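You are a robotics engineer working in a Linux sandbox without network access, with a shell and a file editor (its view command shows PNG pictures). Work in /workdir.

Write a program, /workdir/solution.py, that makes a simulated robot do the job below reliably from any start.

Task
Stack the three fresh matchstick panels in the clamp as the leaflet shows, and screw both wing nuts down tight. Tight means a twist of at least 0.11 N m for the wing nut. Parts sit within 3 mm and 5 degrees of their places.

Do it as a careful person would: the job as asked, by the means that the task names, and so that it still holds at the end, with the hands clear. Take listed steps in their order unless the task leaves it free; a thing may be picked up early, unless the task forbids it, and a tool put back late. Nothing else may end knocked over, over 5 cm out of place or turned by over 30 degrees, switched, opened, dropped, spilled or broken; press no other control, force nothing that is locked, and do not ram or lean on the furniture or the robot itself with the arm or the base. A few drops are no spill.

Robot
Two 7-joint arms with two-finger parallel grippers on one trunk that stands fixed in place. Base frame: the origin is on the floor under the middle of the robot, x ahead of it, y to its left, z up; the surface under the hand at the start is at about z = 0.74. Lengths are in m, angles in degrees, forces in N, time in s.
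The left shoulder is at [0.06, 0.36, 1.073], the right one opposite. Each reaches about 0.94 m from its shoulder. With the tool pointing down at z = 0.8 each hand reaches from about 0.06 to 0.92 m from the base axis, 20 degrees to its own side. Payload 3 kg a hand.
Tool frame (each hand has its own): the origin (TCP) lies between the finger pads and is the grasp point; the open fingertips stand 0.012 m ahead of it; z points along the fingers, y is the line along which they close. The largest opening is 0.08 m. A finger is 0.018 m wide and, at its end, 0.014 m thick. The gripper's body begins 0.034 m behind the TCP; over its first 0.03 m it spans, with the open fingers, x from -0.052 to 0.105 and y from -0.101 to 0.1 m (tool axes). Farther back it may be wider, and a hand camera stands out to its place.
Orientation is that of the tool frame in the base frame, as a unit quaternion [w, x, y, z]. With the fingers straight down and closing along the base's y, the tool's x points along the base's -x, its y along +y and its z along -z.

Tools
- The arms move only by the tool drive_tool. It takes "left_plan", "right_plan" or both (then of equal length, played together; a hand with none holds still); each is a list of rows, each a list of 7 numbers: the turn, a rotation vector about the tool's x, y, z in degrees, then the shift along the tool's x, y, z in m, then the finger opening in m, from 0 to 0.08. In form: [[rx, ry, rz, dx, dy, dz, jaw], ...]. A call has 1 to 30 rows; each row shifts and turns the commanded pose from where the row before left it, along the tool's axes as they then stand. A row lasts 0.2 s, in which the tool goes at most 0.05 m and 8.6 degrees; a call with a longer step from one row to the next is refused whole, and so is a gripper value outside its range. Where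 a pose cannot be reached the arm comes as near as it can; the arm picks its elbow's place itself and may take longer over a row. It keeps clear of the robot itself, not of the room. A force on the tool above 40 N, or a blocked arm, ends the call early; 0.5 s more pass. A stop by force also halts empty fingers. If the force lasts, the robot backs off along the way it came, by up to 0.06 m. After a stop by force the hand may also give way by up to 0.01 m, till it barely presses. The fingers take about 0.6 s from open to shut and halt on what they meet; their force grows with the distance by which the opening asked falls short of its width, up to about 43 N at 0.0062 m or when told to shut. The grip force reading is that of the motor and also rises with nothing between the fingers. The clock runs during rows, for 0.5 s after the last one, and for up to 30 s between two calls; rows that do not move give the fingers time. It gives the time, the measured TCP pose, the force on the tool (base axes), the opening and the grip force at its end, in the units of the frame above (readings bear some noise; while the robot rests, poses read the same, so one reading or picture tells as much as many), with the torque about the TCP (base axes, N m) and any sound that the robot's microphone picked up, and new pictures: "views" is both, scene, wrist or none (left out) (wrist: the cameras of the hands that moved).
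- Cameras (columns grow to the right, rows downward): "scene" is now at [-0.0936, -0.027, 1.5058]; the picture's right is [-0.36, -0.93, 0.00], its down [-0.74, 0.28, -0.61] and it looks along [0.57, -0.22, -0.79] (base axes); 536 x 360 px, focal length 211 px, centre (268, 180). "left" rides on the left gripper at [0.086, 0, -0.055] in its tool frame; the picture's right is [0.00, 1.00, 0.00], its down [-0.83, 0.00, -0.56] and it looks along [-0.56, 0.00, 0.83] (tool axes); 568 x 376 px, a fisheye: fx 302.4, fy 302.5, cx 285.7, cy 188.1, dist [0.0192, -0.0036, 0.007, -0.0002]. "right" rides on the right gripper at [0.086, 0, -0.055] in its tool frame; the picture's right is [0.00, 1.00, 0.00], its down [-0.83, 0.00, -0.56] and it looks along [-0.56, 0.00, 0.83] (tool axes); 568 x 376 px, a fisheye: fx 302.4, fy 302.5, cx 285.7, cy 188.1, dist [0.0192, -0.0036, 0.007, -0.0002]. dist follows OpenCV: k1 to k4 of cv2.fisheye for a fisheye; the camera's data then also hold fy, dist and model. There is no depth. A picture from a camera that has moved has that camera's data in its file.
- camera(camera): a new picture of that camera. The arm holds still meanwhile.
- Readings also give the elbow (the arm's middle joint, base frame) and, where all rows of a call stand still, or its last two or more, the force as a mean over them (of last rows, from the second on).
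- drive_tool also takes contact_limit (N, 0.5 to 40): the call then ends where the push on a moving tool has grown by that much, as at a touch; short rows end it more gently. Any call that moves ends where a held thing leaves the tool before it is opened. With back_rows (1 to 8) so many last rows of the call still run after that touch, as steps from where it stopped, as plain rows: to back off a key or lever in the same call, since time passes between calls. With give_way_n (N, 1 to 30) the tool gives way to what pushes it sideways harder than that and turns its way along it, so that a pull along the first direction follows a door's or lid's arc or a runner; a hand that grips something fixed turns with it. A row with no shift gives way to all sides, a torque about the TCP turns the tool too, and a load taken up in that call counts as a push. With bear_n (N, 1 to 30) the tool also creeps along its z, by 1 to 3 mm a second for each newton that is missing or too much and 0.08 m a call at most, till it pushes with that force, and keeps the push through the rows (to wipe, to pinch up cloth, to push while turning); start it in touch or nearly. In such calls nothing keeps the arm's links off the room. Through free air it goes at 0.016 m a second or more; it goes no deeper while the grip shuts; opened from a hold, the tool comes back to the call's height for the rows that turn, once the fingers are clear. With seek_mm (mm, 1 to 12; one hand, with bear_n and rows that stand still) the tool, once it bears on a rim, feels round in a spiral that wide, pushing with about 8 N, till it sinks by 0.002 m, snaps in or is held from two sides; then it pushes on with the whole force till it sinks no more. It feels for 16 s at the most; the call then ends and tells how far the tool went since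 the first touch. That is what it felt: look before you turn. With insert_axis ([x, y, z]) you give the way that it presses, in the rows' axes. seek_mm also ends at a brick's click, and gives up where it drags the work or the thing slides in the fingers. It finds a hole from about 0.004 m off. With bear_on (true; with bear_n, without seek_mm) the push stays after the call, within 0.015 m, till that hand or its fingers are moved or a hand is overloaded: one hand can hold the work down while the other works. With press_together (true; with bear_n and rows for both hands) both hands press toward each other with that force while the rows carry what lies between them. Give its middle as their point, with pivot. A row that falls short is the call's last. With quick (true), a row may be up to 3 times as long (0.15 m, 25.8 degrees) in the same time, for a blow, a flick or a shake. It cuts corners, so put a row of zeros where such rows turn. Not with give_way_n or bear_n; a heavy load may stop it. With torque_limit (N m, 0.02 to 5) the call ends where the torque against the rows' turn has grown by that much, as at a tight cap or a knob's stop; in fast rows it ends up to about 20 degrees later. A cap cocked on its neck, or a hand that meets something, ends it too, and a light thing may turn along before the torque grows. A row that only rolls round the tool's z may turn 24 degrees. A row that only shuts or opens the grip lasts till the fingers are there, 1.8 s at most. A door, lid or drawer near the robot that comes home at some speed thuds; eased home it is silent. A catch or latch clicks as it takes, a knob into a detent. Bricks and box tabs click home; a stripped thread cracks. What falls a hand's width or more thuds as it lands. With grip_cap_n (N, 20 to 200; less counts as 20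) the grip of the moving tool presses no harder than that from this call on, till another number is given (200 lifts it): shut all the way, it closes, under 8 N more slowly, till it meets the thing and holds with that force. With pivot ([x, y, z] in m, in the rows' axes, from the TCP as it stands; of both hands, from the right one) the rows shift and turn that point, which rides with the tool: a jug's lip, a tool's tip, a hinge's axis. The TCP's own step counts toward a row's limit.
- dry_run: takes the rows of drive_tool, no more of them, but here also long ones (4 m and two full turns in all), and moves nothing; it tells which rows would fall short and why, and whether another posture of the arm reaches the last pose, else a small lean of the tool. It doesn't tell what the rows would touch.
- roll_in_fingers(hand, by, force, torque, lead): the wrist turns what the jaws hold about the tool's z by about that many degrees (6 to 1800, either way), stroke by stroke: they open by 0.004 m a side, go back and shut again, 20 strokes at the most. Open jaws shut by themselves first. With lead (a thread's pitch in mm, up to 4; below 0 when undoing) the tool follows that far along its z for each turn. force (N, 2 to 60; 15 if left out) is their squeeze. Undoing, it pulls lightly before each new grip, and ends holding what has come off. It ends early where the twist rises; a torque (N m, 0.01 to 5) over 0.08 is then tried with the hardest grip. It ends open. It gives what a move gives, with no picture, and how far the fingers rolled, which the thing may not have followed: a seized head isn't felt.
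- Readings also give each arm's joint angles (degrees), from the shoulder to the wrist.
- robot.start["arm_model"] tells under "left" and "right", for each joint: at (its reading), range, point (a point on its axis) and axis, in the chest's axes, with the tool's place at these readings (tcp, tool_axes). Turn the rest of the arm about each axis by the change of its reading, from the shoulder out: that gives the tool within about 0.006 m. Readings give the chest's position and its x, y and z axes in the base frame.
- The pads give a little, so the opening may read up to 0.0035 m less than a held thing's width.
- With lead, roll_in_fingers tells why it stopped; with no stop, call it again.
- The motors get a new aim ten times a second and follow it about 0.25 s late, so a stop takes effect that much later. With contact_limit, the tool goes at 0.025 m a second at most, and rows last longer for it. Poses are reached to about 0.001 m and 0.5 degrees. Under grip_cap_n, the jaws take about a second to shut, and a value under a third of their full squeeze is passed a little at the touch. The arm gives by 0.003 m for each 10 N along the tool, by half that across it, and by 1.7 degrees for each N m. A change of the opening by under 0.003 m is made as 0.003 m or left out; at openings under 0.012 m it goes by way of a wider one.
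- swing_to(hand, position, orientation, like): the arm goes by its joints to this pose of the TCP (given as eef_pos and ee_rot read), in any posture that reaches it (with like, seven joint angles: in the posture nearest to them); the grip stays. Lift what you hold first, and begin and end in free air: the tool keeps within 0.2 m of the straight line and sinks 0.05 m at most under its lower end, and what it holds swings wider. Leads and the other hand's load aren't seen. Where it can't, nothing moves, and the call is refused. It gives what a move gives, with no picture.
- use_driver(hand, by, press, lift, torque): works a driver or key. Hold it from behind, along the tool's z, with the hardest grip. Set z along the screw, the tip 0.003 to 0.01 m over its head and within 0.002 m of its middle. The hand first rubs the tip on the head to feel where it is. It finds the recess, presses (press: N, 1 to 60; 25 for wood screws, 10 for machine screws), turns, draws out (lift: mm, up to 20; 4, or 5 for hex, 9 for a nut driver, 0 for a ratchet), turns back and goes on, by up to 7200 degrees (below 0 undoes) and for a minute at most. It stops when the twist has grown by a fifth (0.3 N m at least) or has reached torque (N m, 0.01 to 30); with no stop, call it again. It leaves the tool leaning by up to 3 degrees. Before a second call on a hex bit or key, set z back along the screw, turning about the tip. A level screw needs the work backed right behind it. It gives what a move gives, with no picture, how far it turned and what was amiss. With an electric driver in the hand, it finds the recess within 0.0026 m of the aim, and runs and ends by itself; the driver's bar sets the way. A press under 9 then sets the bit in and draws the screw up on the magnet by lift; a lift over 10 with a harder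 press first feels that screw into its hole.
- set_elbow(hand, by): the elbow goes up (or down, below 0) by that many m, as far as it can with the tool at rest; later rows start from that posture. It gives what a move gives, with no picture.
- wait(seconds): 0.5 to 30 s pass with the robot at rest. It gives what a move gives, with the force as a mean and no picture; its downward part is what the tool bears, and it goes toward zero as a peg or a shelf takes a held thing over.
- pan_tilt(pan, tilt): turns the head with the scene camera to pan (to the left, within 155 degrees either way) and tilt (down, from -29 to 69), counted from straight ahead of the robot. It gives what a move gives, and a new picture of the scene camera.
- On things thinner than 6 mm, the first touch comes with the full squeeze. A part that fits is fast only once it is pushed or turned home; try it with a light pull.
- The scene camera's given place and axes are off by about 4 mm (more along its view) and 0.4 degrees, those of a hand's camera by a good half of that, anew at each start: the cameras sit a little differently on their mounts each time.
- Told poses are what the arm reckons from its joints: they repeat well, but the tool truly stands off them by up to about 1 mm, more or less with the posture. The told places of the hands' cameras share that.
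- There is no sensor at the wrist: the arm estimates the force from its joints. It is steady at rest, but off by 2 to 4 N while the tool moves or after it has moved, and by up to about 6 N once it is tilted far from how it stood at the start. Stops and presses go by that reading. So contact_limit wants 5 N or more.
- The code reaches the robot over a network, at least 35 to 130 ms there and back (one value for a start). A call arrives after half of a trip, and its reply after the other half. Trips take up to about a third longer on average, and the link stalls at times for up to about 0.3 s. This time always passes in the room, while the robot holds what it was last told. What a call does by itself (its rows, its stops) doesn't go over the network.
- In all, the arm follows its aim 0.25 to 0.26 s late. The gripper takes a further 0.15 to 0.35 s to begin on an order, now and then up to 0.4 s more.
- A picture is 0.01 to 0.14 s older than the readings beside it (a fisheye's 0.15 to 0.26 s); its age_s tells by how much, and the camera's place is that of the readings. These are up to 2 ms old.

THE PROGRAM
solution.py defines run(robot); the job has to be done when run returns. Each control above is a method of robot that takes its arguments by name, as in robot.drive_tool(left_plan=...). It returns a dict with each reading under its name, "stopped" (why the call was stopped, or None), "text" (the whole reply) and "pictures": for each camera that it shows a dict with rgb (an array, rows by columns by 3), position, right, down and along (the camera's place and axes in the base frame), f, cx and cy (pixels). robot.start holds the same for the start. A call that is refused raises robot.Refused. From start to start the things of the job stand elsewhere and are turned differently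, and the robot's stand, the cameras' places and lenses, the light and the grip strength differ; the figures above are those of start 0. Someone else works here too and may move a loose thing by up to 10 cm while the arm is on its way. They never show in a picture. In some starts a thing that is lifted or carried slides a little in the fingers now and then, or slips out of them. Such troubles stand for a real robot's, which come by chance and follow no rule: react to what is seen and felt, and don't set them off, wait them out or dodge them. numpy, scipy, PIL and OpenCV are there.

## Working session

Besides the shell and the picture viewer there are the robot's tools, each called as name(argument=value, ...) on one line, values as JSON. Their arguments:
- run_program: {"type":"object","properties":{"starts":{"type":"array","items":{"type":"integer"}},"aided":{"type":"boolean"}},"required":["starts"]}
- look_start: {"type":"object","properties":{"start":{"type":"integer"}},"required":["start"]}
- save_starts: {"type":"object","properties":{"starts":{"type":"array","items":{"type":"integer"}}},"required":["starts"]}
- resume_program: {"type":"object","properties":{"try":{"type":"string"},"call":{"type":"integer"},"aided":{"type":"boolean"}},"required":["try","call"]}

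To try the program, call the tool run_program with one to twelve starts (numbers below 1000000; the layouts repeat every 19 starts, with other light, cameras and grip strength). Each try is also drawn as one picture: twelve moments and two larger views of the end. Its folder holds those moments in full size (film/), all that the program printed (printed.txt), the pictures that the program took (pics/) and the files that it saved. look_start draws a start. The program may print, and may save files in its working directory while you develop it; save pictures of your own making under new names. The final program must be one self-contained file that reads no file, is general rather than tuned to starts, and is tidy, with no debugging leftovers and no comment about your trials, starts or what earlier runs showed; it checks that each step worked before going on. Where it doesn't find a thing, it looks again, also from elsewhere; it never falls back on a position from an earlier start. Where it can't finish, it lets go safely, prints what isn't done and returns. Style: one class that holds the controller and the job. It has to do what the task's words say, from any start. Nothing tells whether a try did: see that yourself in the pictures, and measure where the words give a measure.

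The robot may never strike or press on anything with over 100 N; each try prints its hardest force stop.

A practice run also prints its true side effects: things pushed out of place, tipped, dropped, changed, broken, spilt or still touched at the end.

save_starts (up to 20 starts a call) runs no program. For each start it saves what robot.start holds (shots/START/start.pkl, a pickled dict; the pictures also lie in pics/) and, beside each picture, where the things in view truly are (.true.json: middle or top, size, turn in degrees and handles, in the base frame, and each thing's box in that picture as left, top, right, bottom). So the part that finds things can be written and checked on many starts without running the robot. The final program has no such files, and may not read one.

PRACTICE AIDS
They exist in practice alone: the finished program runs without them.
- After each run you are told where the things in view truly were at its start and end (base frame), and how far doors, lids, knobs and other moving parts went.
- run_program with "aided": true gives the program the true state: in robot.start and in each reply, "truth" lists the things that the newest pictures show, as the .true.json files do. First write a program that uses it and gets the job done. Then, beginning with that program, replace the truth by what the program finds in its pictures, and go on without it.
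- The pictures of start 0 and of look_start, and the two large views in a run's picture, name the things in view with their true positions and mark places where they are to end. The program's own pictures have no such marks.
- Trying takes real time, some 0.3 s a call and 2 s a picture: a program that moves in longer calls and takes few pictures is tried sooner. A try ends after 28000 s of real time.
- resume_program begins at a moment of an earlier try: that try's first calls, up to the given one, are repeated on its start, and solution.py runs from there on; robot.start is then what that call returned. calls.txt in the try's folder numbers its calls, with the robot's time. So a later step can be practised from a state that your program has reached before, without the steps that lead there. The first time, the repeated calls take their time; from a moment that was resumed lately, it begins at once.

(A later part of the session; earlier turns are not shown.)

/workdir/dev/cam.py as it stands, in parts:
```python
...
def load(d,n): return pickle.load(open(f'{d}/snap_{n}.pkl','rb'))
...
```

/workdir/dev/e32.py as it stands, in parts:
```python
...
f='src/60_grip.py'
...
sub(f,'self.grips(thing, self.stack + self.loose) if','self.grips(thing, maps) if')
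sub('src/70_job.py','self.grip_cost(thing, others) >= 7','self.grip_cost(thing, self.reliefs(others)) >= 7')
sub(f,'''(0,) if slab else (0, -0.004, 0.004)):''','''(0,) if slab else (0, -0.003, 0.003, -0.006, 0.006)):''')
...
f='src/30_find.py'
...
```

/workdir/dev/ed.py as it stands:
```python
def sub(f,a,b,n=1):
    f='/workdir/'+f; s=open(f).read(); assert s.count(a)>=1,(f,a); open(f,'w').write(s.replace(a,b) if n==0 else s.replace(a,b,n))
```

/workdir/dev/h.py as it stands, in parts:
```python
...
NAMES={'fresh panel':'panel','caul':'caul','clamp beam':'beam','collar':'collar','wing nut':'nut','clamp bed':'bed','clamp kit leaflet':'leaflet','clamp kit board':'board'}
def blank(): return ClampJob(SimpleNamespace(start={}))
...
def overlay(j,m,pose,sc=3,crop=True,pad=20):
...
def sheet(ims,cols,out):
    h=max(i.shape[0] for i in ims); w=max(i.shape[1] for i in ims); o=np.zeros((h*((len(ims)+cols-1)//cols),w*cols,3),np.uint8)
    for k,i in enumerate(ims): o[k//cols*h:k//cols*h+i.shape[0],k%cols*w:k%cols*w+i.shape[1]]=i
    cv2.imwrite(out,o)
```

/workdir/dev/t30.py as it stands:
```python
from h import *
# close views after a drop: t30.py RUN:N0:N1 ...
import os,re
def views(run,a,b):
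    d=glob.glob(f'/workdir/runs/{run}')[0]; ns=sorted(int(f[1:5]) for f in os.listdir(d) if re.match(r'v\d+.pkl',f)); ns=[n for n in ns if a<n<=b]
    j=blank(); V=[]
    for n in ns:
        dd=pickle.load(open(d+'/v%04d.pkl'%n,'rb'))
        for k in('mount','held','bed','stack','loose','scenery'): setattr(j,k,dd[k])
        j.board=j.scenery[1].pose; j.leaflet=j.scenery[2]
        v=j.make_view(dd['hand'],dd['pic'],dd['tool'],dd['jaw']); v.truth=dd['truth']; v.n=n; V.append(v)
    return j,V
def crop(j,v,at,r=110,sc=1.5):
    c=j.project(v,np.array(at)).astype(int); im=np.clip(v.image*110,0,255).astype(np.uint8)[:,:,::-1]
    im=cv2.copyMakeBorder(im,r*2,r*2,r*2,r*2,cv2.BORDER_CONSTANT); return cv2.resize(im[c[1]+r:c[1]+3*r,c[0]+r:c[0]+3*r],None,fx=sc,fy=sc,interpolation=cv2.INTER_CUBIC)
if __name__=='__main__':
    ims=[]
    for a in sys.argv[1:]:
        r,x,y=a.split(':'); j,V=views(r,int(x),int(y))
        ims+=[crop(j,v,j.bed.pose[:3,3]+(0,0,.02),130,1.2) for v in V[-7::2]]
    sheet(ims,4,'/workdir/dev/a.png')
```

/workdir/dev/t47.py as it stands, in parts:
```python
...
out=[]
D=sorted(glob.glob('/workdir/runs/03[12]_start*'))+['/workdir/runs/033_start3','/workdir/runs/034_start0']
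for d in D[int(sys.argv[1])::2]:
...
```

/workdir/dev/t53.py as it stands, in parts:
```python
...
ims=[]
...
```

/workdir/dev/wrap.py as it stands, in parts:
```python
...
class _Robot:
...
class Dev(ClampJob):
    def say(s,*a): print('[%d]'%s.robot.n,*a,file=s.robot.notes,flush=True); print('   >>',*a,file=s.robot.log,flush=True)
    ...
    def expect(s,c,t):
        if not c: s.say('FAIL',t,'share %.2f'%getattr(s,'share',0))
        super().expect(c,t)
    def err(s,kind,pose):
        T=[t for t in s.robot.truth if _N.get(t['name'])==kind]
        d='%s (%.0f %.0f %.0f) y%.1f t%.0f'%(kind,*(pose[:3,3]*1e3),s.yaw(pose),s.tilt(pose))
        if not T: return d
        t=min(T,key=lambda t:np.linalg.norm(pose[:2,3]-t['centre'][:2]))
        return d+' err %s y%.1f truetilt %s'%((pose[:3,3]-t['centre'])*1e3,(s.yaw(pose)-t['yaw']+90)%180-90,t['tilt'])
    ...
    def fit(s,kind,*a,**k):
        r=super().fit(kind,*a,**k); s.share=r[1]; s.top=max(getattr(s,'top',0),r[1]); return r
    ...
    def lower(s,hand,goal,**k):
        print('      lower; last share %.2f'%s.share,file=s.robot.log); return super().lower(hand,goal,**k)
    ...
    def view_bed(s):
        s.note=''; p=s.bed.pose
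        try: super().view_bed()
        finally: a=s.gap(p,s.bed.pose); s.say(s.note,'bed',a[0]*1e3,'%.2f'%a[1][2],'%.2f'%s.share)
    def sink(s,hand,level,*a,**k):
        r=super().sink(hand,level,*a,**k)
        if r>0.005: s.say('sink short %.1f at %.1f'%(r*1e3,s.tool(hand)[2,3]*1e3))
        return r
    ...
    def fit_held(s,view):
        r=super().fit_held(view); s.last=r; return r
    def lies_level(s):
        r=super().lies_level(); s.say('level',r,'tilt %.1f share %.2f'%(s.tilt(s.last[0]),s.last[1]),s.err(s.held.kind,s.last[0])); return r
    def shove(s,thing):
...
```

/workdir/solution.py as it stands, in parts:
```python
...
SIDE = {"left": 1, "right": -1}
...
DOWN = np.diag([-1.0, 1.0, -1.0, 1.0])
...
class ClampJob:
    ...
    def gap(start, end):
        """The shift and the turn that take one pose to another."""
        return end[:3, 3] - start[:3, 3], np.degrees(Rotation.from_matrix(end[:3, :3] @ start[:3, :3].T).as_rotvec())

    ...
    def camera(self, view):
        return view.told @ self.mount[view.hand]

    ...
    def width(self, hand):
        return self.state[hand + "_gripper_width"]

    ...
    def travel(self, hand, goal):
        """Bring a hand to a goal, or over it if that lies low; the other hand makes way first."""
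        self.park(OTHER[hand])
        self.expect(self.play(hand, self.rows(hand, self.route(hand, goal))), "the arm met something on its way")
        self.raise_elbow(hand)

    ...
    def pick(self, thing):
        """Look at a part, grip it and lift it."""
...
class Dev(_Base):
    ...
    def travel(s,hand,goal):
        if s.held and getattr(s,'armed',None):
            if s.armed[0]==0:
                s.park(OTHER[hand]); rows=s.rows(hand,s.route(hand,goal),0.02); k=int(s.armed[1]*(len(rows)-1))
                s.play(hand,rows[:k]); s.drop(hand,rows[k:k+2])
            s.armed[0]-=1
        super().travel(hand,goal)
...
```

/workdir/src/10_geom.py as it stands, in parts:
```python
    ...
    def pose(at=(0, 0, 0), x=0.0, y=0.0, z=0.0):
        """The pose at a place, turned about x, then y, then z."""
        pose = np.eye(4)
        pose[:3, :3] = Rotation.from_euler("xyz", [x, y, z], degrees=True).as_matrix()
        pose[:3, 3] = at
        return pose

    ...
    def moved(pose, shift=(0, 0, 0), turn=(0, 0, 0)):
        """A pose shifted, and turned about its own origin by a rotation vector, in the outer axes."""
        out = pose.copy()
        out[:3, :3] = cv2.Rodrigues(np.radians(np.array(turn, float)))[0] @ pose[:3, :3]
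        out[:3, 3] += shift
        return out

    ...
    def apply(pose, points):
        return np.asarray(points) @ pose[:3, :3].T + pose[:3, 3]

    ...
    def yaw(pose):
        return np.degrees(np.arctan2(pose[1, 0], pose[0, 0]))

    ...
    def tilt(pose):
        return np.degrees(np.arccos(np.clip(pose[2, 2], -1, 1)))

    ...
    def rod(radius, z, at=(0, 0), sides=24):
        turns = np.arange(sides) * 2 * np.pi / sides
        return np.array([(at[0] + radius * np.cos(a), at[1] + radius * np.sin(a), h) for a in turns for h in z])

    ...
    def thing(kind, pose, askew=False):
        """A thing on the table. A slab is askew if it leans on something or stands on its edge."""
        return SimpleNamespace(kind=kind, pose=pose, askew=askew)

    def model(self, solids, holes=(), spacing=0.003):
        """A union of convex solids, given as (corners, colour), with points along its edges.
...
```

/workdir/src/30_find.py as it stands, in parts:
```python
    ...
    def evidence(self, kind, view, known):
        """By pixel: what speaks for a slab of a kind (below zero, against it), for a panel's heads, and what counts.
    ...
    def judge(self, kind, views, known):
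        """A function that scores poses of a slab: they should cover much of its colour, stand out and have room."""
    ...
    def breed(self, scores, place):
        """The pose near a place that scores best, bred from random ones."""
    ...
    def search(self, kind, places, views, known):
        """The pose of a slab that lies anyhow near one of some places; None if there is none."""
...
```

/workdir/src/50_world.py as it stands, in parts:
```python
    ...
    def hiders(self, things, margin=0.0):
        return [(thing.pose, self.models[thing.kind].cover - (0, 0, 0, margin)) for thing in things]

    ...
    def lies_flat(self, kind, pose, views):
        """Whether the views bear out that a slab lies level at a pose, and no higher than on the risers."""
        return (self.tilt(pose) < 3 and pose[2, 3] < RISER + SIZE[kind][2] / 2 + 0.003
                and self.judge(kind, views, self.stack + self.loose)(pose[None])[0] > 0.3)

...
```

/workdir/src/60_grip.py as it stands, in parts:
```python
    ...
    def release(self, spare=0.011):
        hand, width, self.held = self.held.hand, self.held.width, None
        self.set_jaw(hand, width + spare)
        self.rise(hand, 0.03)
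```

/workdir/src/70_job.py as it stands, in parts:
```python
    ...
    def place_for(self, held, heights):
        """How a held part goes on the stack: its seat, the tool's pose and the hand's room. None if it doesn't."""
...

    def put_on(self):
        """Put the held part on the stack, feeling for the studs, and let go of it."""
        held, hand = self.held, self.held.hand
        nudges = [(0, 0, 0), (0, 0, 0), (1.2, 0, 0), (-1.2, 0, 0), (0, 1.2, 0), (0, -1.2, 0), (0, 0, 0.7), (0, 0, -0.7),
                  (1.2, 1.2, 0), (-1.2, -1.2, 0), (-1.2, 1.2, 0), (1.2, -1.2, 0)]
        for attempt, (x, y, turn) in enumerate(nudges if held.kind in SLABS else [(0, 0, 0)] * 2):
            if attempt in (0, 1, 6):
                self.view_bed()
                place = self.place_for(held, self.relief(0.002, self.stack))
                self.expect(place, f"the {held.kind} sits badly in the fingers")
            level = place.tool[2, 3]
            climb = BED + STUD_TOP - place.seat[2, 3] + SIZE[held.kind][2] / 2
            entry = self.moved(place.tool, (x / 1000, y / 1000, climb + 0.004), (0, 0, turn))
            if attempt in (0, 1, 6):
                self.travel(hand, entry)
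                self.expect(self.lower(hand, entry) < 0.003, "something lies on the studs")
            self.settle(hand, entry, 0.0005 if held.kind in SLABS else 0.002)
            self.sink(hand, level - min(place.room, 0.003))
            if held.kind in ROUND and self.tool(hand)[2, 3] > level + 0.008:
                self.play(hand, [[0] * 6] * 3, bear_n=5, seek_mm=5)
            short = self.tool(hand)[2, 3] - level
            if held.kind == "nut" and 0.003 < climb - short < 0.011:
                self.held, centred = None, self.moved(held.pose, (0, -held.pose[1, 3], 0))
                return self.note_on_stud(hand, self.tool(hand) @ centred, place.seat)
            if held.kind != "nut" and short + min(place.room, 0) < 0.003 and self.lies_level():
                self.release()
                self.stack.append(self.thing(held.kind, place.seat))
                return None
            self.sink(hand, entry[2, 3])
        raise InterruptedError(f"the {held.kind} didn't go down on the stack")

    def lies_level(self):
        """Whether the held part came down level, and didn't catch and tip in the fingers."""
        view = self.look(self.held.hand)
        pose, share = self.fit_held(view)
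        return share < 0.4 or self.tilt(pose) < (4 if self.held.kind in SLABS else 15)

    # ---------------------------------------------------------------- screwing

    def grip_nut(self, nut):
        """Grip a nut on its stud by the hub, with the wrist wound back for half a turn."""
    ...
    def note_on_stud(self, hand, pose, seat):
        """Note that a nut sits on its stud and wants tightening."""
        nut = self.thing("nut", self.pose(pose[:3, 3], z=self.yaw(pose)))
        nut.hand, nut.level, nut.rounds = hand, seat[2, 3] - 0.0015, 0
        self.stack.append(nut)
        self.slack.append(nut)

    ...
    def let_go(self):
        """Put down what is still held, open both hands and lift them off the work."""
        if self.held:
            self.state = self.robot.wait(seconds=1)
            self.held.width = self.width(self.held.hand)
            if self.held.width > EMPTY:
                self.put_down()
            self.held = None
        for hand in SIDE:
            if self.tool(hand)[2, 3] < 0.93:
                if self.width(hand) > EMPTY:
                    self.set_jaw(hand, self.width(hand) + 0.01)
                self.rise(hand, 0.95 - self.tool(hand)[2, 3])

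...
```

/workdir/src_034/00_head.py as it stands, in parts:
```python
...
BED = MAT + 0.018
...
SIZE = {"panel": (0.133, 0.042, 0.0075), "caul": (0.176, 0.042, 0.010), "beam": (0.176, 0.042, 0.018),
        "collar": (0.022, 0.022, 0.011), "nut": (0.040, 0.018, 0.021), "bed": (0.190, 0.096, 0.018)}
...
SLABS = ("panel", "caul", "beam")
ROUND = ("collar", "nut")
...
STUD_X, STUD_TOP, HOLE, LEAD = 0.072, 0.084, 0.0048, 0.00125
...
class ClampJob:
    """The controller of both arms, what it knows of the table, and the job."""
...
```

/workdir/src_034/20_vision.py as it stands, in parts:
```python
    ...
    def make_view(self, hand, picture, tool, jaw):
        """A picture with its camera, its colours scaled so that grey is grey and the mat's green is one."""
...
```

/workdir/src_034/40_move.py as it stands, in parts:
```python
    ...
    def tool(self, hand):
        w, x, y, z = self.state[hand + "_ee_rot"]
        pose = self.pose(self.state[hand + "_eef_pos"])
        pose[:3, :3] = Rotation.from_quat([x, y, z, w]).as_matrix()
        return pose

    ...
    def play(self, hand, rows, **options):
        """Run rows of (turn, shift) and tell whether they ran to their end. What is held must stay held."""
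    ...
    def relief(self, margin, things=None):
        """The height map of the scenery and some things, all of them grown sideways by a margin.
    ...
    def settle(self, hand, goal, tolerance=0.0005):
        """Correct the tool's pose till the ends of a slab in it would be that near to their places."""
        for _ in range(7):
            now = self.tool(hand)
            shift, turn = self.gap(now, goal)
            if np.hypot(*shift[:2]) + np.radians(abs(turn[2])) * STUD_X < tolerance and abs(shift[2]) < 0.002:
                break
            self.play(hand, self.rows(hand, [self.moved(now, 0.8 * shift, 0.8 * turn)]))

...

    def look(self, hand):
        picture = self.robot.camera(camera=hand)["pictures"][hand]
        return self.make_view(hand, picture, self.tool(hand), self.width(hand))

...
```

View /workdir/dev/a.png

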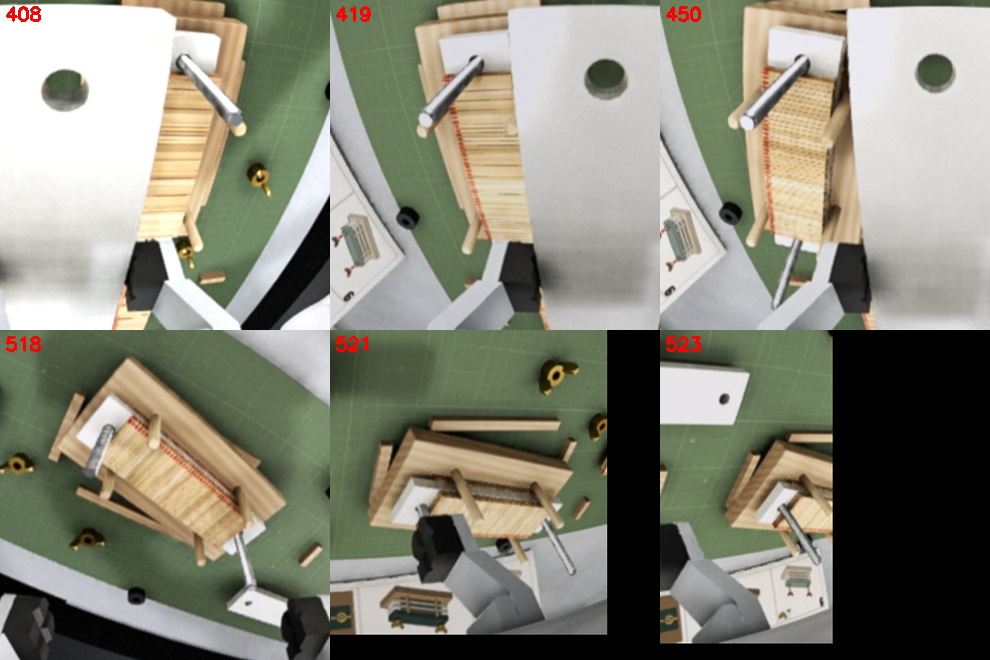

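```bash
cd /workdir/runs; cat > ../dev/t56.py <<'E'
import glob,re,collections
tot=collections.Counter(); miss=[]
for r in sorted(glob.glob('/workdir/runs/0[23][0-9]_start*')):
    if int(r.split('/')[-1][:3])<26: continue
    try: L=open(r+'/notes.txt').read().split('\n')
    except: continue
    kind=None; seq=''
    for l in L+['[0] == end']:
        m=re.search(r'\] == (.*?)( t |$)',l)
        if m:
            if kind in('caul','beam','panel') and seq:
                tot[kind]+=1
                if 's' in seq: miss.append('%s %s %s'%(r.split('/')[-1].replace('_start',':'),kind,seq[:22]))
            kind=m.group(1).split()[-1]; seq=''
        elif ' bed [' in l: seq+='v'
        elif 'sink short' in l: seq+='s'
        elif 'level True' in l: seq+='+'
        elif 'level False' in l: seq+='-'
        elif 'DROP' in l: seq+='D'
print(tot); print('; '.join(miss))
E
python3 ../dev/t56.py; grep -h " bed \[" 03[12]_start*/notes.txt | sed -E 's/.* bed //' | tr -d '[]' | awk '{x+=$1*$1;y+=$2*$2;t+=$4*$4;n++; if($1*$1+$2*$2>6||$4*$4>1)b++} END{print n,sqrt(x/n),sqrt(y/n),sqrt(t/n),b}'
```

```text
Counter({'panel': 93, 'caul': 63, 'beam': 24})
027:4 caul vsv+; 027:4 beam vsvsssssvs+; 032:11 beam vsv+; 032:14 caul vsv+; 032:14 beam vsvsss+; 032:15 caul vsv+; 032:16 caul vsv+; 033:0 caul vsv+; 033:7 panel vsv+; 034:0 panel vsv+; 034:0 caul vDDvvsvsssssv+; 034:8 caul vDvDsv+; 037:11 panel Dvvsvv+; 037:11 caul vDvsv+; 037:14 panel s; 037:2 panel vDvsvsssssvssssssvsvss; 037:5 caul vs+; 037:5 beam vvsv+; 037:8 caul Dvvsvsssssvssssssvvsvs
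160 0.929482 1.14687 0.276877 13
```

```bash
cd /workdir/dev; cat > t57.py <<'E'
from t30 import *
# held minus bed error (vs rounded truth) at each first insertion, in the tool's axes
rows=[]
for r in sorted(glob.glob('/workdir/runs/03[1-7]_start*')):
    ns=sorted(int(f[1:5]) for f in os.listdir(r) if re.match(r'v\d+.pkl',f)); N=open(r+'/notes.txt').read().split('\n')
    for k,l in enumerate(N):
        if ' bed [' in l and l.count(' e[')==2 and k+1<len(N):
            n=int(l[1:l.index(']')]); nx=[m for m in ns if m>n]
            if n not in ns or not nx: continue
            a=pickle.load(open(r+'/v%04d.pkl'%n,'rb')); b=pickle.load(open(r+'/v%04d.pkl'%nx[0],'rb'))
            if not a['held'] or a['held'].kind not in('caul','beam') or not b['held']: continue
            T=[t for t in a['truth'] if 'bed' in t['name']]
            if not T: continue
            e=[np.array(x.split(),float) for x in re.findall(r' e\[([^]]*)\]',l)]
            eb=(b['bed'].pose[:3,3]-T[0]['centre'])@a['tool'][:3,:3]*1e3
            rows.append((*(e[1]-eb)[:2],*(e[0]-e[1])[:2],(ClampJob.yaw(b['bed'].pose)-T[0]['yaw']+90)%180-90,'short' in N[k+1],a['held'].kind=='beam',a['held'].pose[0,3]*1e3))
R=np.array(rows,float)
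for name,m in (('caul',R[:,6]==0),('beam',R[:,6]==1)): print(name,m.sum(),R[m,:5].mean(0),R[m,:5].std(0))
print(R[R[:,5]==1][:,[0,1,2,3,4,6,7]])
E
python3 t57.py
```

```text
caul 72 [-0.27 -3.38  0.07  0.08  2.55] [0.85 5.97 0.48 0.44 4.8 ]
beam 21 [-0.77 -0.2  -0.04  0.1  -0.08] [0.65 0.71 0.53 0.34 0.31]
[[ -1.93  -0.6   -0.5    0.4   -0.4    1.   -12.22]
 [ -1.14   1.44  -0.2    0.    -0.2    0.   -12.78]
 [ -2.08  -0.29  -0.4    0.4    0.17   1.   -71.36]
 [ -1.14   0.85  -0.6    0.     0.24   1.   -71.85]
 [ -0.5    1.44   0.    -0.3   -0.81   0.   -12.71]
 [ -0.02  -0.85   0.2   -0.5    0.69   0.   -12.91]
 [  0.33   0.78   0.1    0.    -0.04   0.   -11.02]
 [ -1.34   1.    -0.8   -0.4   -0.45   0.   -12.87]
 [ -0.27  -0.17  -0.1   -0.2    0.06   0.   -12.58]
 [ -0.72   0.86   0.5   -0.1   -0.89   1.    -5.86]
 [ -1.09   1.74   1.1   -0.2   -0.68   0.   -11.88]
 [  1.15  -2.42  -0.8    0.9    0.9    0.   -12.05]
 [  0.07 -15.34  -0.1    0.1   13.39   0.   -12.64]
 [  0.77 -15.41   0.3   -0.8   12.16   0.   -12.47]
 [  0.82 -14.99   0.4    0.6   11.45   0.   -12.26]
 [  1.62 -14.53   0.     0.    11.12   0.   -12.05]
 [  0.24 -14.28   0.2   -0.1   11.16   0.   -22.1 ]
 [  1.71 -14.62  -0.2    0.7   11.08   0.   -22.14]
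 [  0.57 -14.58   0.1   -0.7   11.84   0.   -12.45]
 [  1.29 -14.71  -0.4    0.5   11.31   0.   -12.34]
 [  0.07 -13.74   0.1    0.2   11.83   0.   -11.6 ]
 [  1.68 -13.09  -0.5   -0.1   10.52   0.   -11.46]
 [  0.93 -14.5   -0.1    0.6   11.76   0.   -22.07]
 [  1.61 -14.61  -0.6    0.5   11.14   0.   -22.51]
 [  0.38 -14.     0.8    0.    10.9    0.    -6.23]
 [  0.45 -14.04   0.1    0.1   11.12   0.    -6.21]
 [  1.22 -14.11  -0.5   -0.3   11.54   0.   -11.96]
 [  0.73 -14.32   0.7    0.1   11.5    0.   -11.79]]
```

```bash
cd /workdir/dev; cat > t58.py <<'E'
from t30 import *
rows=[]; j=blank(); ims=[]
for h in (0.012,0.03):
    j.models['s%d'%(h*1e3)]=j.model([(j.rod(0.0041,(STUD_TOP-h,STUD_TOP-0.0005),(s*STUD_X,0)),'steel') for s in(-1,1)],spacing=0.002)
for r in sorted(glob.glob('/workdir/runs/03[1-7]_start*')):
    ns=sorted(int(f[1:5]) for f in os.listdir(r) if re.match(r'v\d+.pkl',f)); N=open(r+'/notes.txt').read().split('\n')
    for k,l in enumerate(N):
        if ' bed [' in l and l.count(' e[')==2 and k+1<len(N):
            n=int(l[1:l.index(']')]); nx=[m for m in ns if m>n]
            if n not in ns or not nx or ('037_start8' in r and n>420): continue
            a0,a,b=[pickle.load(open(r+'/v%04d.pkl'%m,'rb')) for m in (ns[ns.index(n)-1],n,nx[0])]
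            if not a['held'] or a['held'].kind not in('caul','beam') or not b['held']: continue
            T=[t for t in a['truth'] if 'bed' in t['name']]
            if not T: continue
            e=np.mean([np.array(x.split(),float) for x in re.findall(r' e\[([^]]*)\]',l)],0)
            j.mount=a['mount']; V=[j.make_view(d['hand'],d['pic'],d['tool'],d['jaw']) for d in(a0,a)]
            for v in V: v.hiders+=j.hiders([j.thing(a['held'].kind,v.tool@b['held'].pose)])
            row=['short' in N[k+1],a['held'].kind=='beam']
            P=[(b['bed'].pose,0)]+[j.fit(m,b['bed'].pose,V,(0.002,0.002,z,0,0,1),(5,3,2,2)) for m,z in(('s12',0.002),('s30',0.002),('s30',0.0003))]
            for p,sh in P:
                eb=(p[:3,3]-T[0]['centre'])@a['tool'][:3,:3]*1e3
                row+=[*(e-eb)[:2],(p[2,3]-BED)*1e3,(j.yaw(p)-T[0]['yaw']+90)%180-90,sh]
            rows.append(row)
            if len(rows)%14==0 and len(ims)<6: ims+=[overlay(j,m,P[-1][0],330) for m in j.dbg[0]]
R=np.array(rows,float); print(len(R))
for k in range(4): X=R[:,2+5*k:7+5*k]; print(X.mean(0),X.std(0),np.abs(X).max(0))
sheet(ims,3,'a.png')
E
OMP_NUM_THREADS=1 python3 t58.py
```

```text
77
[-0.63 -0.17 -0.09 -0.03  0.  ] [0.6  0.78 0.18 0.32 0.  ] [2.28 1.97 0.51 0.9  0.  ]
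[-0.56 -0.2  -1.07 -0.03  0.59] [0.57 0.74 0.69 0.34 0.07] [2.05 1.89 2.73 0.95 0.71]
[-0.55 -0.2  -0.97 -0.03  0.68] [0.57 0.74 0.67 0.34 0.07] [2.07 1.83 2.63 0.94 0.79]
[-0.55 -0.18 -0.2  -0.04  0.64] [0.57 0.73 0.2  0.34 0.08] [2.02 1.77 0.63 0.93 0.77]
```

View /workdir/dev/a.png

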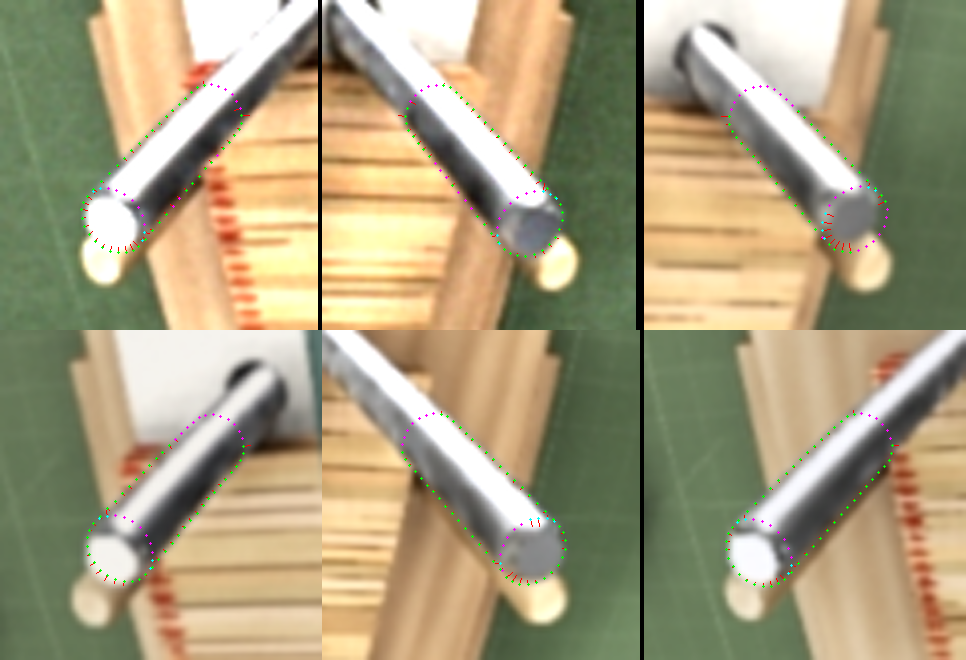

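```bash
cd /workdir/dev; cat > t59.py <<'E'
from t30 import *
j=blank(); ims=[]; A=[]
for r in sorted(glob.glob('/workdir/runs/03[12]_start*')):
    ns=sorted(int(f[1:5]) for f in os.listdir(r) if re.match(r'v\d+.pkl',f)); N=open(r+'/notes.txt').read().split('\n'); out=[]
    for k,l in enumerate(N):
        if ' bed [' in l and l.count(' e[')==2 and k+1<len(N):
            n=int(l[1:l.index(']')]); nx=[m for m in ns if m>n]
            a0,a,b=[pickle.load(open(r+'/v%04d.pkl'%m,'rb')) for m in (ns[ns.index(n)-1],n,nx[0])]
            if not a['held'] or a['held'].kind not in('caul','beam') or not b['held']: continue
            T=[t for t in a['truth'] if 'bed' in t['name']]
            e=np.mean([np.array(x.split(),float) for x in re.findall(r' e\[([^]]*)\]',l)],0)
            eb=(b['bed'].pose[:3,3]-T[0]['centre'])@a['tool'][:3,:3]*1e3
            H=b['held'].pose; yw=(j.yaw(H)+90)%180-90
            out.append('%s%s %.1f %.1f|%.1f %.1f|%.1f %.1f'%(a['held'].kind[0],'!'*('short' in N[k+1]),*e[:2],*eb[:2],H[1,3]*1e3,yw))
            if len(ims)<4 and r.endswith(('t14','t11')):
                j.mount=a['mount']; v=j.make_view(a['hand'],a['pic'],a['tool'],a['jaw']); p,_=j.fit(a['held'].kind,v.tool@H,[v],(0.003,0.001,0.002,1.5,4,1),(4,3,2,2),axes=v.tool[:3,:3]); ims.append(overlay(j,j.dbg[0][0],p,1.3))
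    print(r[-2:],'  '.join(out))
sheet(ims,4,'a.png')
E
OMP_NUM_THREADS=1 python3 t59.py
```

```text
18 c -0.4 0.4|-0.1 1.9|0.7 -0.0  c -0.6 0.9|-0.5 1.5|0.9 0.0  b -0.9 0.9|-0.2 1.1|0.9 0.1
t2 c -0.3 0.2|0.4 -0.2|-0.1 -0.0  c -0.2 0.0|0.6 -0.3|-0.3 0.1  b -0.8 -0.2|0.4 -0.1|-0.1 -0.1
t5 c -0.7 0.0|-1.0 0.8|0.3 0.4  c -0.9 0.0|-0.9 0.3|0.4 0.4  b -0.2 0.2|-0.5 -0.4|0.1 0.2
t6 c -0.6 0.9|-0.2 0.9|0.2 -0.0  c -0.6 0.8|-0.1 1.1|0.2 -0.1  b -0.7 0.5|-0.9 0.2|0.1 -0.0
t7 c -0.8 0.3|0.7 0.7|0.3 -0.2  c -0.8 0.7|-0.2 0.6|0.4 0.2  b -0.3 0.3|-0.1 0.8|0.3 -0.1
t9 c -0.6 -0.9|0.1 0.2|-0.4 -0.0  c -0.6 -0.2|0.6 0.1|-0.1 0.1  b -1.6 -0.2|-0.6 -0.2|-0.7 0.3
10 c -0.8 -0.1|0.5 -1.0|-0.2 -0.1  c -1.2 -0.1|-0.2 -0.5|0.3 -0.0  b -0.7 0.1|0.1 0.0|0.0 0.2
11 c 0.8 -0.2|0.8 1.4|0.2 0.1  c 0.6 -0.2|1.7 1.0|0.0 0.3  b! 0.4 0.4|2.6 0.8|0.2 -0.1  b 0.6 0.1|2.1 0.6|0.0 -0.1
12 c 0.2 0.4|0.6 0.4|0.2 -0.0  c 0.3 -0.2|0.8 0.7|0.1 0.1  b 0.2 0.1|1.4 0.8|0.1 -0.1
13 c 0.0 0.8|0.8 0.2|0.8 0.2  c 0.1 0.9|0.7 -0.3|1.2 -0.0  b -0.3 1.1|0.6 0.2|0.6 0.0
14 c -0.8 0.0|-0.6 0.7|0.1 -0.1  c! -1.2 0.0|0.0 -1.4|-0.1 0.2  c -1.2 0.1|-0.4 1.2|0.1 0.1  b! -1.4 0.3|0.9 0.4|-0.3 0.4  b! -1.4 0.5|0.0 -0.3|-1.0 0.3
15 c! -0.4 0.4|0.1 -0.8|-0.4 -0.1  c -0.6 0.0|0.8 0.1|-0.1 -0.2  c -0.1 0.2|1.6 0.2|0.0 -0.1  b -0.5 0.3|0.3 2.2|-0.2 -0.2
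16 c! 0.3 0.2|0.2 1.4|0.2 0.1  c 0.2 0.0|0.2 0.2|0.2 0.2  c 0.2 0.3|0.2 0.5|0.4 -0.2  b 0.0 0.2|0.4 0.7|0.4 -0.2
17 c 0.1 0.0|0.2 -0.8|0.2 0.0  c 0.0 0.5|0.5 -0.4|0.6 -0.1  b 0.0 0.2|0.2 0.1|0.4 0.1
t8 c -1.1 0.6|-0.7 1.3|0.6 -0.0  c -1.5 0.8|-0.7 1.3|0.6 -0.2  b -1.2 0.4|-0.6 0.8|0.3 0.1
```

View /workdir/dev/a.png

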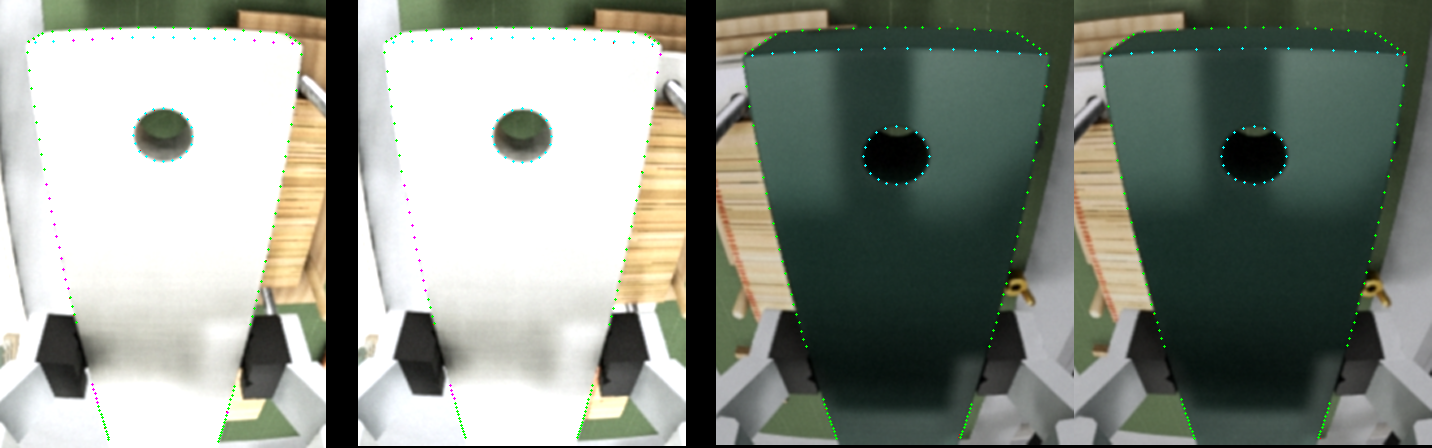

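```bash
cd /workdir/dev; cat > t60.py <<'E'
from t30 import *
for r in ('032_start14','032_start15','031_start6'):
    d='/workdir/runs/'+r; ns=sorted(int(f[1:5]) for f in os.listdir(d) if re.match(r'v\d+.pkl',f)); D=[]; ag=[]
    for n in ns:
        a=pickle.load(open(d+'/v%04d.pkl'%n,'rb')); D.append(ClampJob.apply(np.linalg.inv(a['tool']),a['pic']['position'])*1e3); ag.append(a['pic'].get('age_s',0))
    D=np.array(D); print(r,D.mean(0),D.std(0),np.abs(D-D.mean(0)).max(0),min(ag),max(ag),[k for k in a['pic']])
E
python3 t60.py; grep -n "camera" ../runs/032_start14/calls.txt | sed -n 20,22p; sed -n 46,52p ../runs/032_start14/calls.txt | cut -c1-150; grep -E "==|short" ../runs/032_start14/notes.txt | head -20; ls ../runs/032_start14/state*
```

```text
032_start14 [ 85.71  -0.1  -54.54] [0.47 0.42 0.82] [1.22 1.04 1.23] 0.163 0.262 ['position', 'right', 'down', 'along', 'f', 'cx', 'cy', 'fy', 'dist', 'model', 'age_s', 'rgb']
032_start15 [ 85.65  -0.1  -54.61] [0.42 0.39 0.76] [1.17 1.11 1.4 ] 0.197 0.259 ['position', 'right', 'down', 'along', 'f', 'cx', 'cy', 'fy', 'dist', 'model', 'age_s', 'rgb']
031_start6 [ 85.68   0.02 -54.36] [0.29 0.37 0.68] [0.9  1.01 1.46] 0.184 0.23 ['position', 'right', 'down', 'along', 'f', 'cx', 'cy', 'fy', 'dist', 'model', 'age_s', 'rgb']
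82:82 175.1 s camera
86:86 180.5 s camera
92:92 191.1 s camera
46 112.9 s drive_tool
47 114.9 s drive_tool
48 115.8 s drive_tool
49 116.1 s dry_run
50 118.1 s drive_tool
51 122.6 s drive_tool
52 123.8 s drive_tool
[0] == make_room putting on a panel t 0.0 real 0
[76] == advance putting on a panel t 164.9 real 188
[100] == advance putting on a caul t 206.1 real 223
[124] == advance putting on a panel t 250.1 real 258
[152] == advance putting on a caul t 296.4 real 297
[173] sink short 60.9 at 866.4
[190] == advance putting on a panel t 354.2 real 345
[218] == advance putting on a beam t 400.5 real 383
[239] sink short 43.6 at 868.7
[250] sink short 6.7 at 831.1
[254] sink short 43.9 at 868.3
[263] sink short 44.6 at 869.0
[275] == advance putting on a collar t 482.5 real 505
[300] == advance putting on a collar t 525.5 real 545
[321] sink short 25.0 at 869.6
[325] == advance putting on a nut t 591.2 real 631
[346] sink short 8.3 at 862.7
[346] == advance tightening a nut t 629.7 real 664
[417] == advance putting on a nut t 787.2 real 882
[436] sink short 14.4 at 867.0
../runs/032_start14/state0000.pkl
../runs/032_start14/state0076.pkl
../runs/032_start14/state0100.pkl
../runs/032_start14/state0124.pkl
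../runs/032_start14/state0152.pkl
../runs/032_start14/state0190.pkl
../runs/032_start14/state0218.pkl
../runs/032_start14/state0275.pkl
../runs/032_start14/state0300.pkl
../runs/032_start14/state0325.pkl
../runs/032_start14/state0346.pkl
../runs/032_start14/state0417.pkl
../runs/032_start14/state0437.pkl
../runs/032_start14/state0508.pkl
```

```bash
cd /workdir; cat > dev/x1.py <<'E'
def run(robot):
    j=Dev(_Robot(robot)); j.__dict__.update(_p.load(open('/workdir/runs/032_start14/state0152.pkl','rb')))
    for t in j.loose+j.stack+j.scenery: t.askew=False
    j.pick([t for t in j.loose if t.kind=='caul'][-1]); hand=j.held.hand
    over = j.bed.pose @ j.pose((0, 0, 0.135), z=90 - 90 * SIDE[hand]) @ DOWN
    B=np.linalg.inv(j.bed.pose)
    for rep in range(4):
        VV=[]
        for side in (-0.07,0.07):
            j.travel(hand,over @ j.pose((0.04+0.01*rep, side, 0))); T0=j.tool(hand); V=[]; out=''
            for k in range(3):
                r=j.robot.camera(camera=hand); v=j.make_view(hand,r['pictures'][hand],T0,j.width(hand)); V.append(v)
                v.hiders+=j.hiders([j.thing('caul',T0@j.held.pose)])
                a=j.gap(V[0].told,v.told); out+=' | t%.2f cam %s %s'%(r.get('clock',0)-j.state['clock'],j.apply(np.linalg.inv(T0),v.told[:3,3])*1e3,a[1]*10)
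                if k<2: j.robot.wait(seconds=0.5)
            VV.append(V); print(out)
        print('BED',*['%s %.2f'%((B@p)[:3,3]*1e3,j.yaw(B@p)) for p in [j.fit('bed',j.bed.pose,V,(0.002,0.002,0.002,0,0,1),hiders=j.hiders(j.stack))[0] for V in zip(*VV)]])
E
cat src/*.py dev/wrap.py dev/x1.py > solution.py
```

```text
(no output)
```

resume_program(try="032_start14", call=152, aided=true)

```text
start 14: the program ran to its end; ended at 358 s after 62 calls; force stops 0; side effects: clamp caul is still touched; picture: runs/038_start14/film.png
truly, at the start (base frame, m): fresh panel middle [0.564, 0.115, 0.766], turned -90.0 degrees; caul middle [0.484, -0.36, 0.767], turned -90.0 degrees; fresh panel middle [0.474, 0.115, 0.766], turned -90.0 degrees; caul middle [0.394, -0.36, 0.767], turned -90.0 degrees; fresh panel middle [0.384, 0.115, 0.766], turned -90.0 degrees; clamp beam middle [0.629, -0.416, 0.76], turned -8.0 degrees; collar middle [0.312, 0.157, 0.745], turned -47.0 degrees; collar middle [0.609, -0.11, 0.757], turned 137.0 degrees; wing nut middle [0.588, -0.181, 0.762], turned -2.0 degrees; wing nut middle [0.61, -0.053, 0.762], turned 130.0 degrees; clamp kit leaflet middle [0.782, -0.12, 0.873], turned -100.0 degrees; clamp bed middle [0.489, -0.12, 0.803], turned -90.0 degrees; clamp kit board middle [0.474, -0.12, 0.751], turned -90.0 degrees
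truly, at the end (base frame, m): fresh panel middle [0.488, -0.119, 0.791], turned -90.0 degrees; caul middle [0.489, -0.121, 0.782], turned -90.0 degrees; fresh panel middle [0.474, 0.115, 0.766], turned -90.0 degrees; caul middle [0.419, -0.178, 0.896], turned -90.0 degrees; fresh panel middle [0.489, -0.12, 0.774], turned -90.0 degrees; clamp beam middle [0.629, -0.416, 0.76], turned -8.0 degrees; collar middle [0.351, 0.22, 0.757], turned 177.0 degrees; collar middle [0.609, -0.11, 0.757], turned 137.0 degrees; wing nut middle [0.594, -0.279, 0.762], turned -21.0 degrees; wing nut middle [0.61, -0.053, 0.762], turned 130.0 degrees; clamp bed middle [0.489, -0.12, 0.803], turned -90.0 degrees; clamp kit board middle [0.474, -0.12, 0.751], turned -90.0 degrees; clamp kit leaflet middle [0.782, -0.12, 0.873], turned -100.0 degrees
 | t-324.20 cam [ 85.6   0.  -53.6] [0. 0. 0.] | t-324.20 cam [ 85.7   0.1 -53.6] [-0.  -0.2 -0.1] | t-324.20 cam [ 85.7   0.1 -53.6] [-0.  -0.2 -0.2]
 | t-328.60 cam [ 85.4  -0.2 -53.9] [0. 0. 0.] | t-328.60 cam [ 85.4  -0.3 -53.7] [ 0.1 -0.2  0. ] | t-328.60 cam [ 85.4  -0.3 -53.7] [ 0.1 -0.2  0. ]
BED [ 0.3  0.4 -0.3] -0.38 [ 0.1  0.3 -0.8] -0.32 [ 0.1  0.3 -0.9] -0.32
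 | t-333.10 cam [ 85.4  -0.2 -53.8] [0. 0. 0.] | t-333.10 cam [ 85.4  -0.1 -53.9] [ 0.1  0.1 -0.2] | t-333.10 cam [ 85.4  -0.1 -53.9] [ 0.1  0.1 -0.2]
 | t-337.60 cam [ 85.2   0.1 -53.9] [0. 0. 0.] | t-337.60 cam [ 85.2  -0.  -53.9] [-0.1 -0.1 -0.1] | t-337.60 cam [ 85.2  -0.  -53.9] [-0.1 -0.1 -0.1]
BED [ 0.2  0.3 -0.6] -0.34 [-0.1  0.3 -0.8] -0.37 [-0.1  0.3 -0.8] -0.37
 | t-342.00 cam [ 85.4   0.7 -53.8] [0. 0. 0.] | t-342.00 cam [ 85.3   0.8 -54.1] [ 0.1 -0.2 -0. ] | t-342.00 cam [ 85.3   0.8 -54.1] [ 0.1 -0.2 -0.1]
 | t-346.40 cam [ 85.2  -0.1 -54. ] [0. 0. 0.] | t-346.40 cam [ 85.1  -0.4 -54. ] [ 0.  -0.2  0.3] | t-346.40 cam [ 85.1  -0.4 -54. ] [ 0.  -0.3  0.3]
BED [-0.1 -0.8  1.8] -0.06 [ 0.1  0.3 -0.4] -0.34 [ 0.2  0.3 -0.5] -0.34
 | t-350.90 cam [ 85.5  -0.4 -53.8] [0. 0. 0.] | t-350.90 cam [ 85.5  -0.2 -53.7] [-0.   0.4 -0.1] | t-350.90 cam [ 85.5  -0.2 -53.7] [-0.   0.4 -0.1]
 | t-355.30 cam [ 85.1   0.  -53.8] [0. 0. 0.] | t-355.30 cam [ 85.   -0.2 -53.9] [-0.1 -0.3  0.1] | t-355.30 cam [ 85.   -0.2 -53.9] [-0.1 -0.3  0.2]
BED [-0.   0.5 -0.9] -0.38 [ 0.1  0.5 -0.6] -0.38 [ 0.   0.5 -0.6] -0.37
```

```bash
cd /workdir/dev; cat > e2.py <<'E'
from ed import sub
sub('src/40_move.py','''    def look(self, hand):
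''','''    def rest(self):
        """Let the arms come to rest, since they trail their aim and a picture is older than its readings."""
        self.state = self.robot.wait(seconds=0.5)

    def look(self, hand):
        self.rest()
''')
sub('src/40_move.py','''        for _ in range(7):
            now = self.tool(hand)
''','''        for _ in range(7):
            if tolerance < 0.001:
                self.rest()
            now = self.tool(hand)
''')
sub('src/70_job.py','''            self.state = self.robot.wait(seconds=1)
''','''            self.rest()
''')
s=open('/workdir/src/70_job.py').read()
a=s.index('    def put_on(self):'); b=s.index('    # ---------------------------------------------------------------- screwing')
s=s[:a]+'''    def put_on(self):
        """Put the held part on the stack and let go of it. After a miss, the aim is taken anew and then varied."""
        held, hand = self.held, self.held.hand
        nudges = [(0, 0, 0), (0, 0, 0), (1, 0, 0), (-1, 0, 0), (0, 1, 0), (0, -1, 0), (0, 0, 0.6), (0, 0, -0.6)]
        for x, y, turn in nudges if held.kind in SLABS else nudges[:2]:
            self.view_bed()
            place = self.place_for(held, self.relief(0.002, self.stack))
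            self.expect(place, f"the {held.kind} sits badly in the fingers")
            level = place.tool[2, 3]
            climb = BED + STUD_TOP - place.seat[2, 3] + SIZE[held.kind][2] / 2
            entry = self.moved(place.tool, (x / 1000, y / 1000, climb + 0.004), (0, 0, turn))
            self.travel(hand, entry)
            self.expect(self.lower(hand, entry) < 0.003, "something lies on the studs")
            self.settle(hand, entry, 0.0005 if held.kind in SLABS else 0.002)
            if held.kind in ROUND or self.starts_on(level + climb):
                self.sink(hand, level - min(place.room, 0.003))
                if held.kind in ROUND and self.tool(hand)[2, 3] > level + 0.008:
                    self.play(hand, [[0] * 6] * 3, bear_n=5, seek_mm=5)
                short = self.tool(hand)[2, 3] - level
                if held.kind == "nut" and 0.003 < climb - short < 0.011:
                    self.held, centred = None, self.moved(held.pose, (0, -held.pose[1, 3], 0))
                    return self.note_on_stud(hand, self.tool(hand) @ centred, place.seat)
                if held.kind != "nut" and short + min(place.room, 0) < 0.003:
                    if self.held_tilt() < (4 if held.kind in SLABS else 15):
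                        self.release()
                        return self.stack.append(self.thing(held.kind, place.seat))
                self.expect(held.kind in ROUND or short > climb - 0.012, "something lies on the stack")
            self.sink(hand, entry[2, 3])
        raise InterruptedError(f"the {held.kind} didn't go down on the stack")

    def starts_on(self, level):
        """Lower the held slab a little past the studs' tops, at a level, and tell whether it goes on freely.

        An end that catches on a stud tips the slab in the fingers, which is seen before it can wedge.
        """
        return all(self.sink(self.held.hand, level - depth) < 0.002 and self.held_tilt() < 2 for depth in (0.004, 0.009))

    def held_tilt(self):
        """How far the held part is from level, as far as a picture shows."""
        pose, share = self.fit_held(self.look(self.held.hand))
        return self.tilt(pose) if share > 0.4 else 0.0

'''+s[b:]
s=s.replace('''                self.expect(held.kind in ROUND or short > climb - 0.012, "something lies on the stack")
''','')
open('/workdir/src/70_job.py','w').write(s)
sub('src/50_world.py','''a slab lies level at a pose, and no higher than on the risers."""
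        return (self.tilt(pose) < 3 and''','''a slab lies about level at a pose, no higher than on the risers."""
        return (self.tilt(pose) < 10 and''')
sub('dev/wrap.py','''    def lies_level(s):
        r=super().lies_level(); s.say('level',r,'tilt %.1f share %.2f'%(s.tilt(s.last[0]),s.last[1]),s.err(s.held.kind,s.last[0])); return r''','''    def held_tilt(s):
        r=super().held_tilt(); s.say('level',r<2,'tilt %.1f share %.2f'%(s.tilt(s.last[0]),s.last[1]),s.err(s.held.kind,s.last[0])); return r''')
E
python3 e2.py; cat inj.py; cat > t61.py <<'E'
from t30 import *
# true pose's score against bred ones: t61 RUN:N0:N1 KIND
r,x,y=sys.argv[1].split(':'); kind=sys.argv[2]; j,V=views(r,int(x),int(y)); j.loose=[t for t in j.loose if not t.askew]
T=min([t for v in V for t in v.truth if NAMES.get(t['name'])==kind],key=lambda t:np.linalg.norm(j.bed.pose[:3,3]-t['centre']))
sc=j.judge(kind,V,j.stack+j.loose); print(len(V),T['centre'],T['yaw'],T['tilt'])
print([round(float(sc(j.pose(T['centre'],x=s*T['tilt'],z=T['yaw']+z)[None])[0]),2) for s in(1,-1) for z in(0,180)])
for k in range(3):
    p=j.breed(sc,np.array(T['centre'])); print('bred',p[:3,3]*1e3,'%.0f %.1f %.2f'%(j.yaw(p),j.tilt(p),sc(p[None])[0]))
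ims=[]
for v in V[-6:]:
    ims.append(crop(j,v,T['centre'],80,1.25))
for v in V[-6:]:
    L=j.evidence(kind,v,j.stack+j.loose); w=SimpleNamespace(**v.__dict__); w.image=np.dstack([L[...,1],L[...,0].clip(0),(-L[...,0]).clip(0)])*2.3; ims.append(crop(j,w,T['centre'],80,1.25))
sheet(ims,6,'a.png')
E
OMP_NUM_THREADS=1 python3 t61.py 037_start2:52:80 panel
```

```text
# ======== drops on purpose, to practise the recovery
import os as _os, json as _js
_Base=Dev
class Dev(_Base):
    def setup(s):
        cfg=_js.load(open('/workdir/dev/inject.json')); s.cfg=cfg; s.rng=np.random.default_rng()
        try:
            n=int(open('/workdir/dev/inject.n').read())
        except Exception: n=0
        open('/workdir/dev/inject.n','w').write(str(n+1))
        s.stages=list(cfg['stages'][n%len(cfg['stages'])]); s.armed=None; s.say('stages',s.stages)
    def put_on(s):
        k=len(s.stack)
        if k in s.stages:
            s.stages.remove(k); s.armed=[int(s.rng.choice(s.cfg['legs'])),s.rng.uniform(0,1)]
        try: return super().put_on()
        finally: s.armed=None
    def drop(s,hand,rows):
        kind=s.held.kind; w=s.held.width; p=(np.linalg.inv(s.bed.pose)@s.tool(hand)@s.held.pose)[:3,3]*1e3
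        s.held=None; s.armed=None; s.jaw[hand]=w+0.012; s.play(hand,rows+[[0]*6]); s.dropped=kind
        s.say('DROP',kind,'at bed frame',p); raise InterruptedError('dropped on purpose')
    def travel(s,hand,goal):
        if s.held and getattr(s,'armed',None):
            if s.armed[0]==0:
                s.park(OTHER[hand]); rows=s.rows(hand,s.route(hand,goal),0.02); k=int(s.armed[1]*(len(rows)-1))
                s.play(hand,rows[:k]); s.drop(hand,rows[k:k+2])
            s.armed[0]-=1
        super().travel(hand,goal)
    def sink(s,hand,level):
        if s.held and getattr(s,'armed',None) and s.armed[0]==0:
            z=s.tool(hand)[2,3]; super().sink(hand,z+(level-z)*s.armed[1]); s.drop(hand,[])
        if s.held and getattr(s,'armed',None): s.armed[0]-=1
        return super().sink(hand,level)
    def take_stock(s,views):
        super().take_stock(views)
        k=getattr(s,'dropped',None)
        if k:
            T=[t for t in s.robot.truth if _N.get(t['name'])==k and not any(np.linalg.norm(x.pose[:3,3]-t['centre'])<0.004 for x in s.stack)]
            loc=[(s.apply(np.linalg.inv(s.bed.pose),t['centre'])*1e3,t['tilt'],t['yaw'],min([np.linalg.norm(x.pose[:3,3]-t['centre'])*1e3 for x in s.loose if x.kind==k],default=999)) for t in T]
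            s.say('LANDED',k,['%s t%s y%s e%.0f'%(np.round(a).astype(int).tolist(),b,c,e) for a,b,c,e in loc if abs(a[0])<170 and abs(a[1])<130 or e>5])
_run=run
def run(robot):
    t=_t.time(); j=Dev(_Robot(robot)); j.setup()
    try: j.run()
    except Exception: print(_tb.format_exc())
    print('calls',j.robot.n,'pics',j.robot.pics,'real %.0f'%(_t.time()-t))
11 [0.588, -0.054, 0.791] -103.0 90
[-0.05, -0.05, -0.02, -0.02]
bred [601.38 -43.62 820.05] -103 126.3 0.07
bred [601.39 -43.79 819.75] -103 125.1 0.07
bred [600.6  -63.78 816.71] 72 155.4 0.13
```

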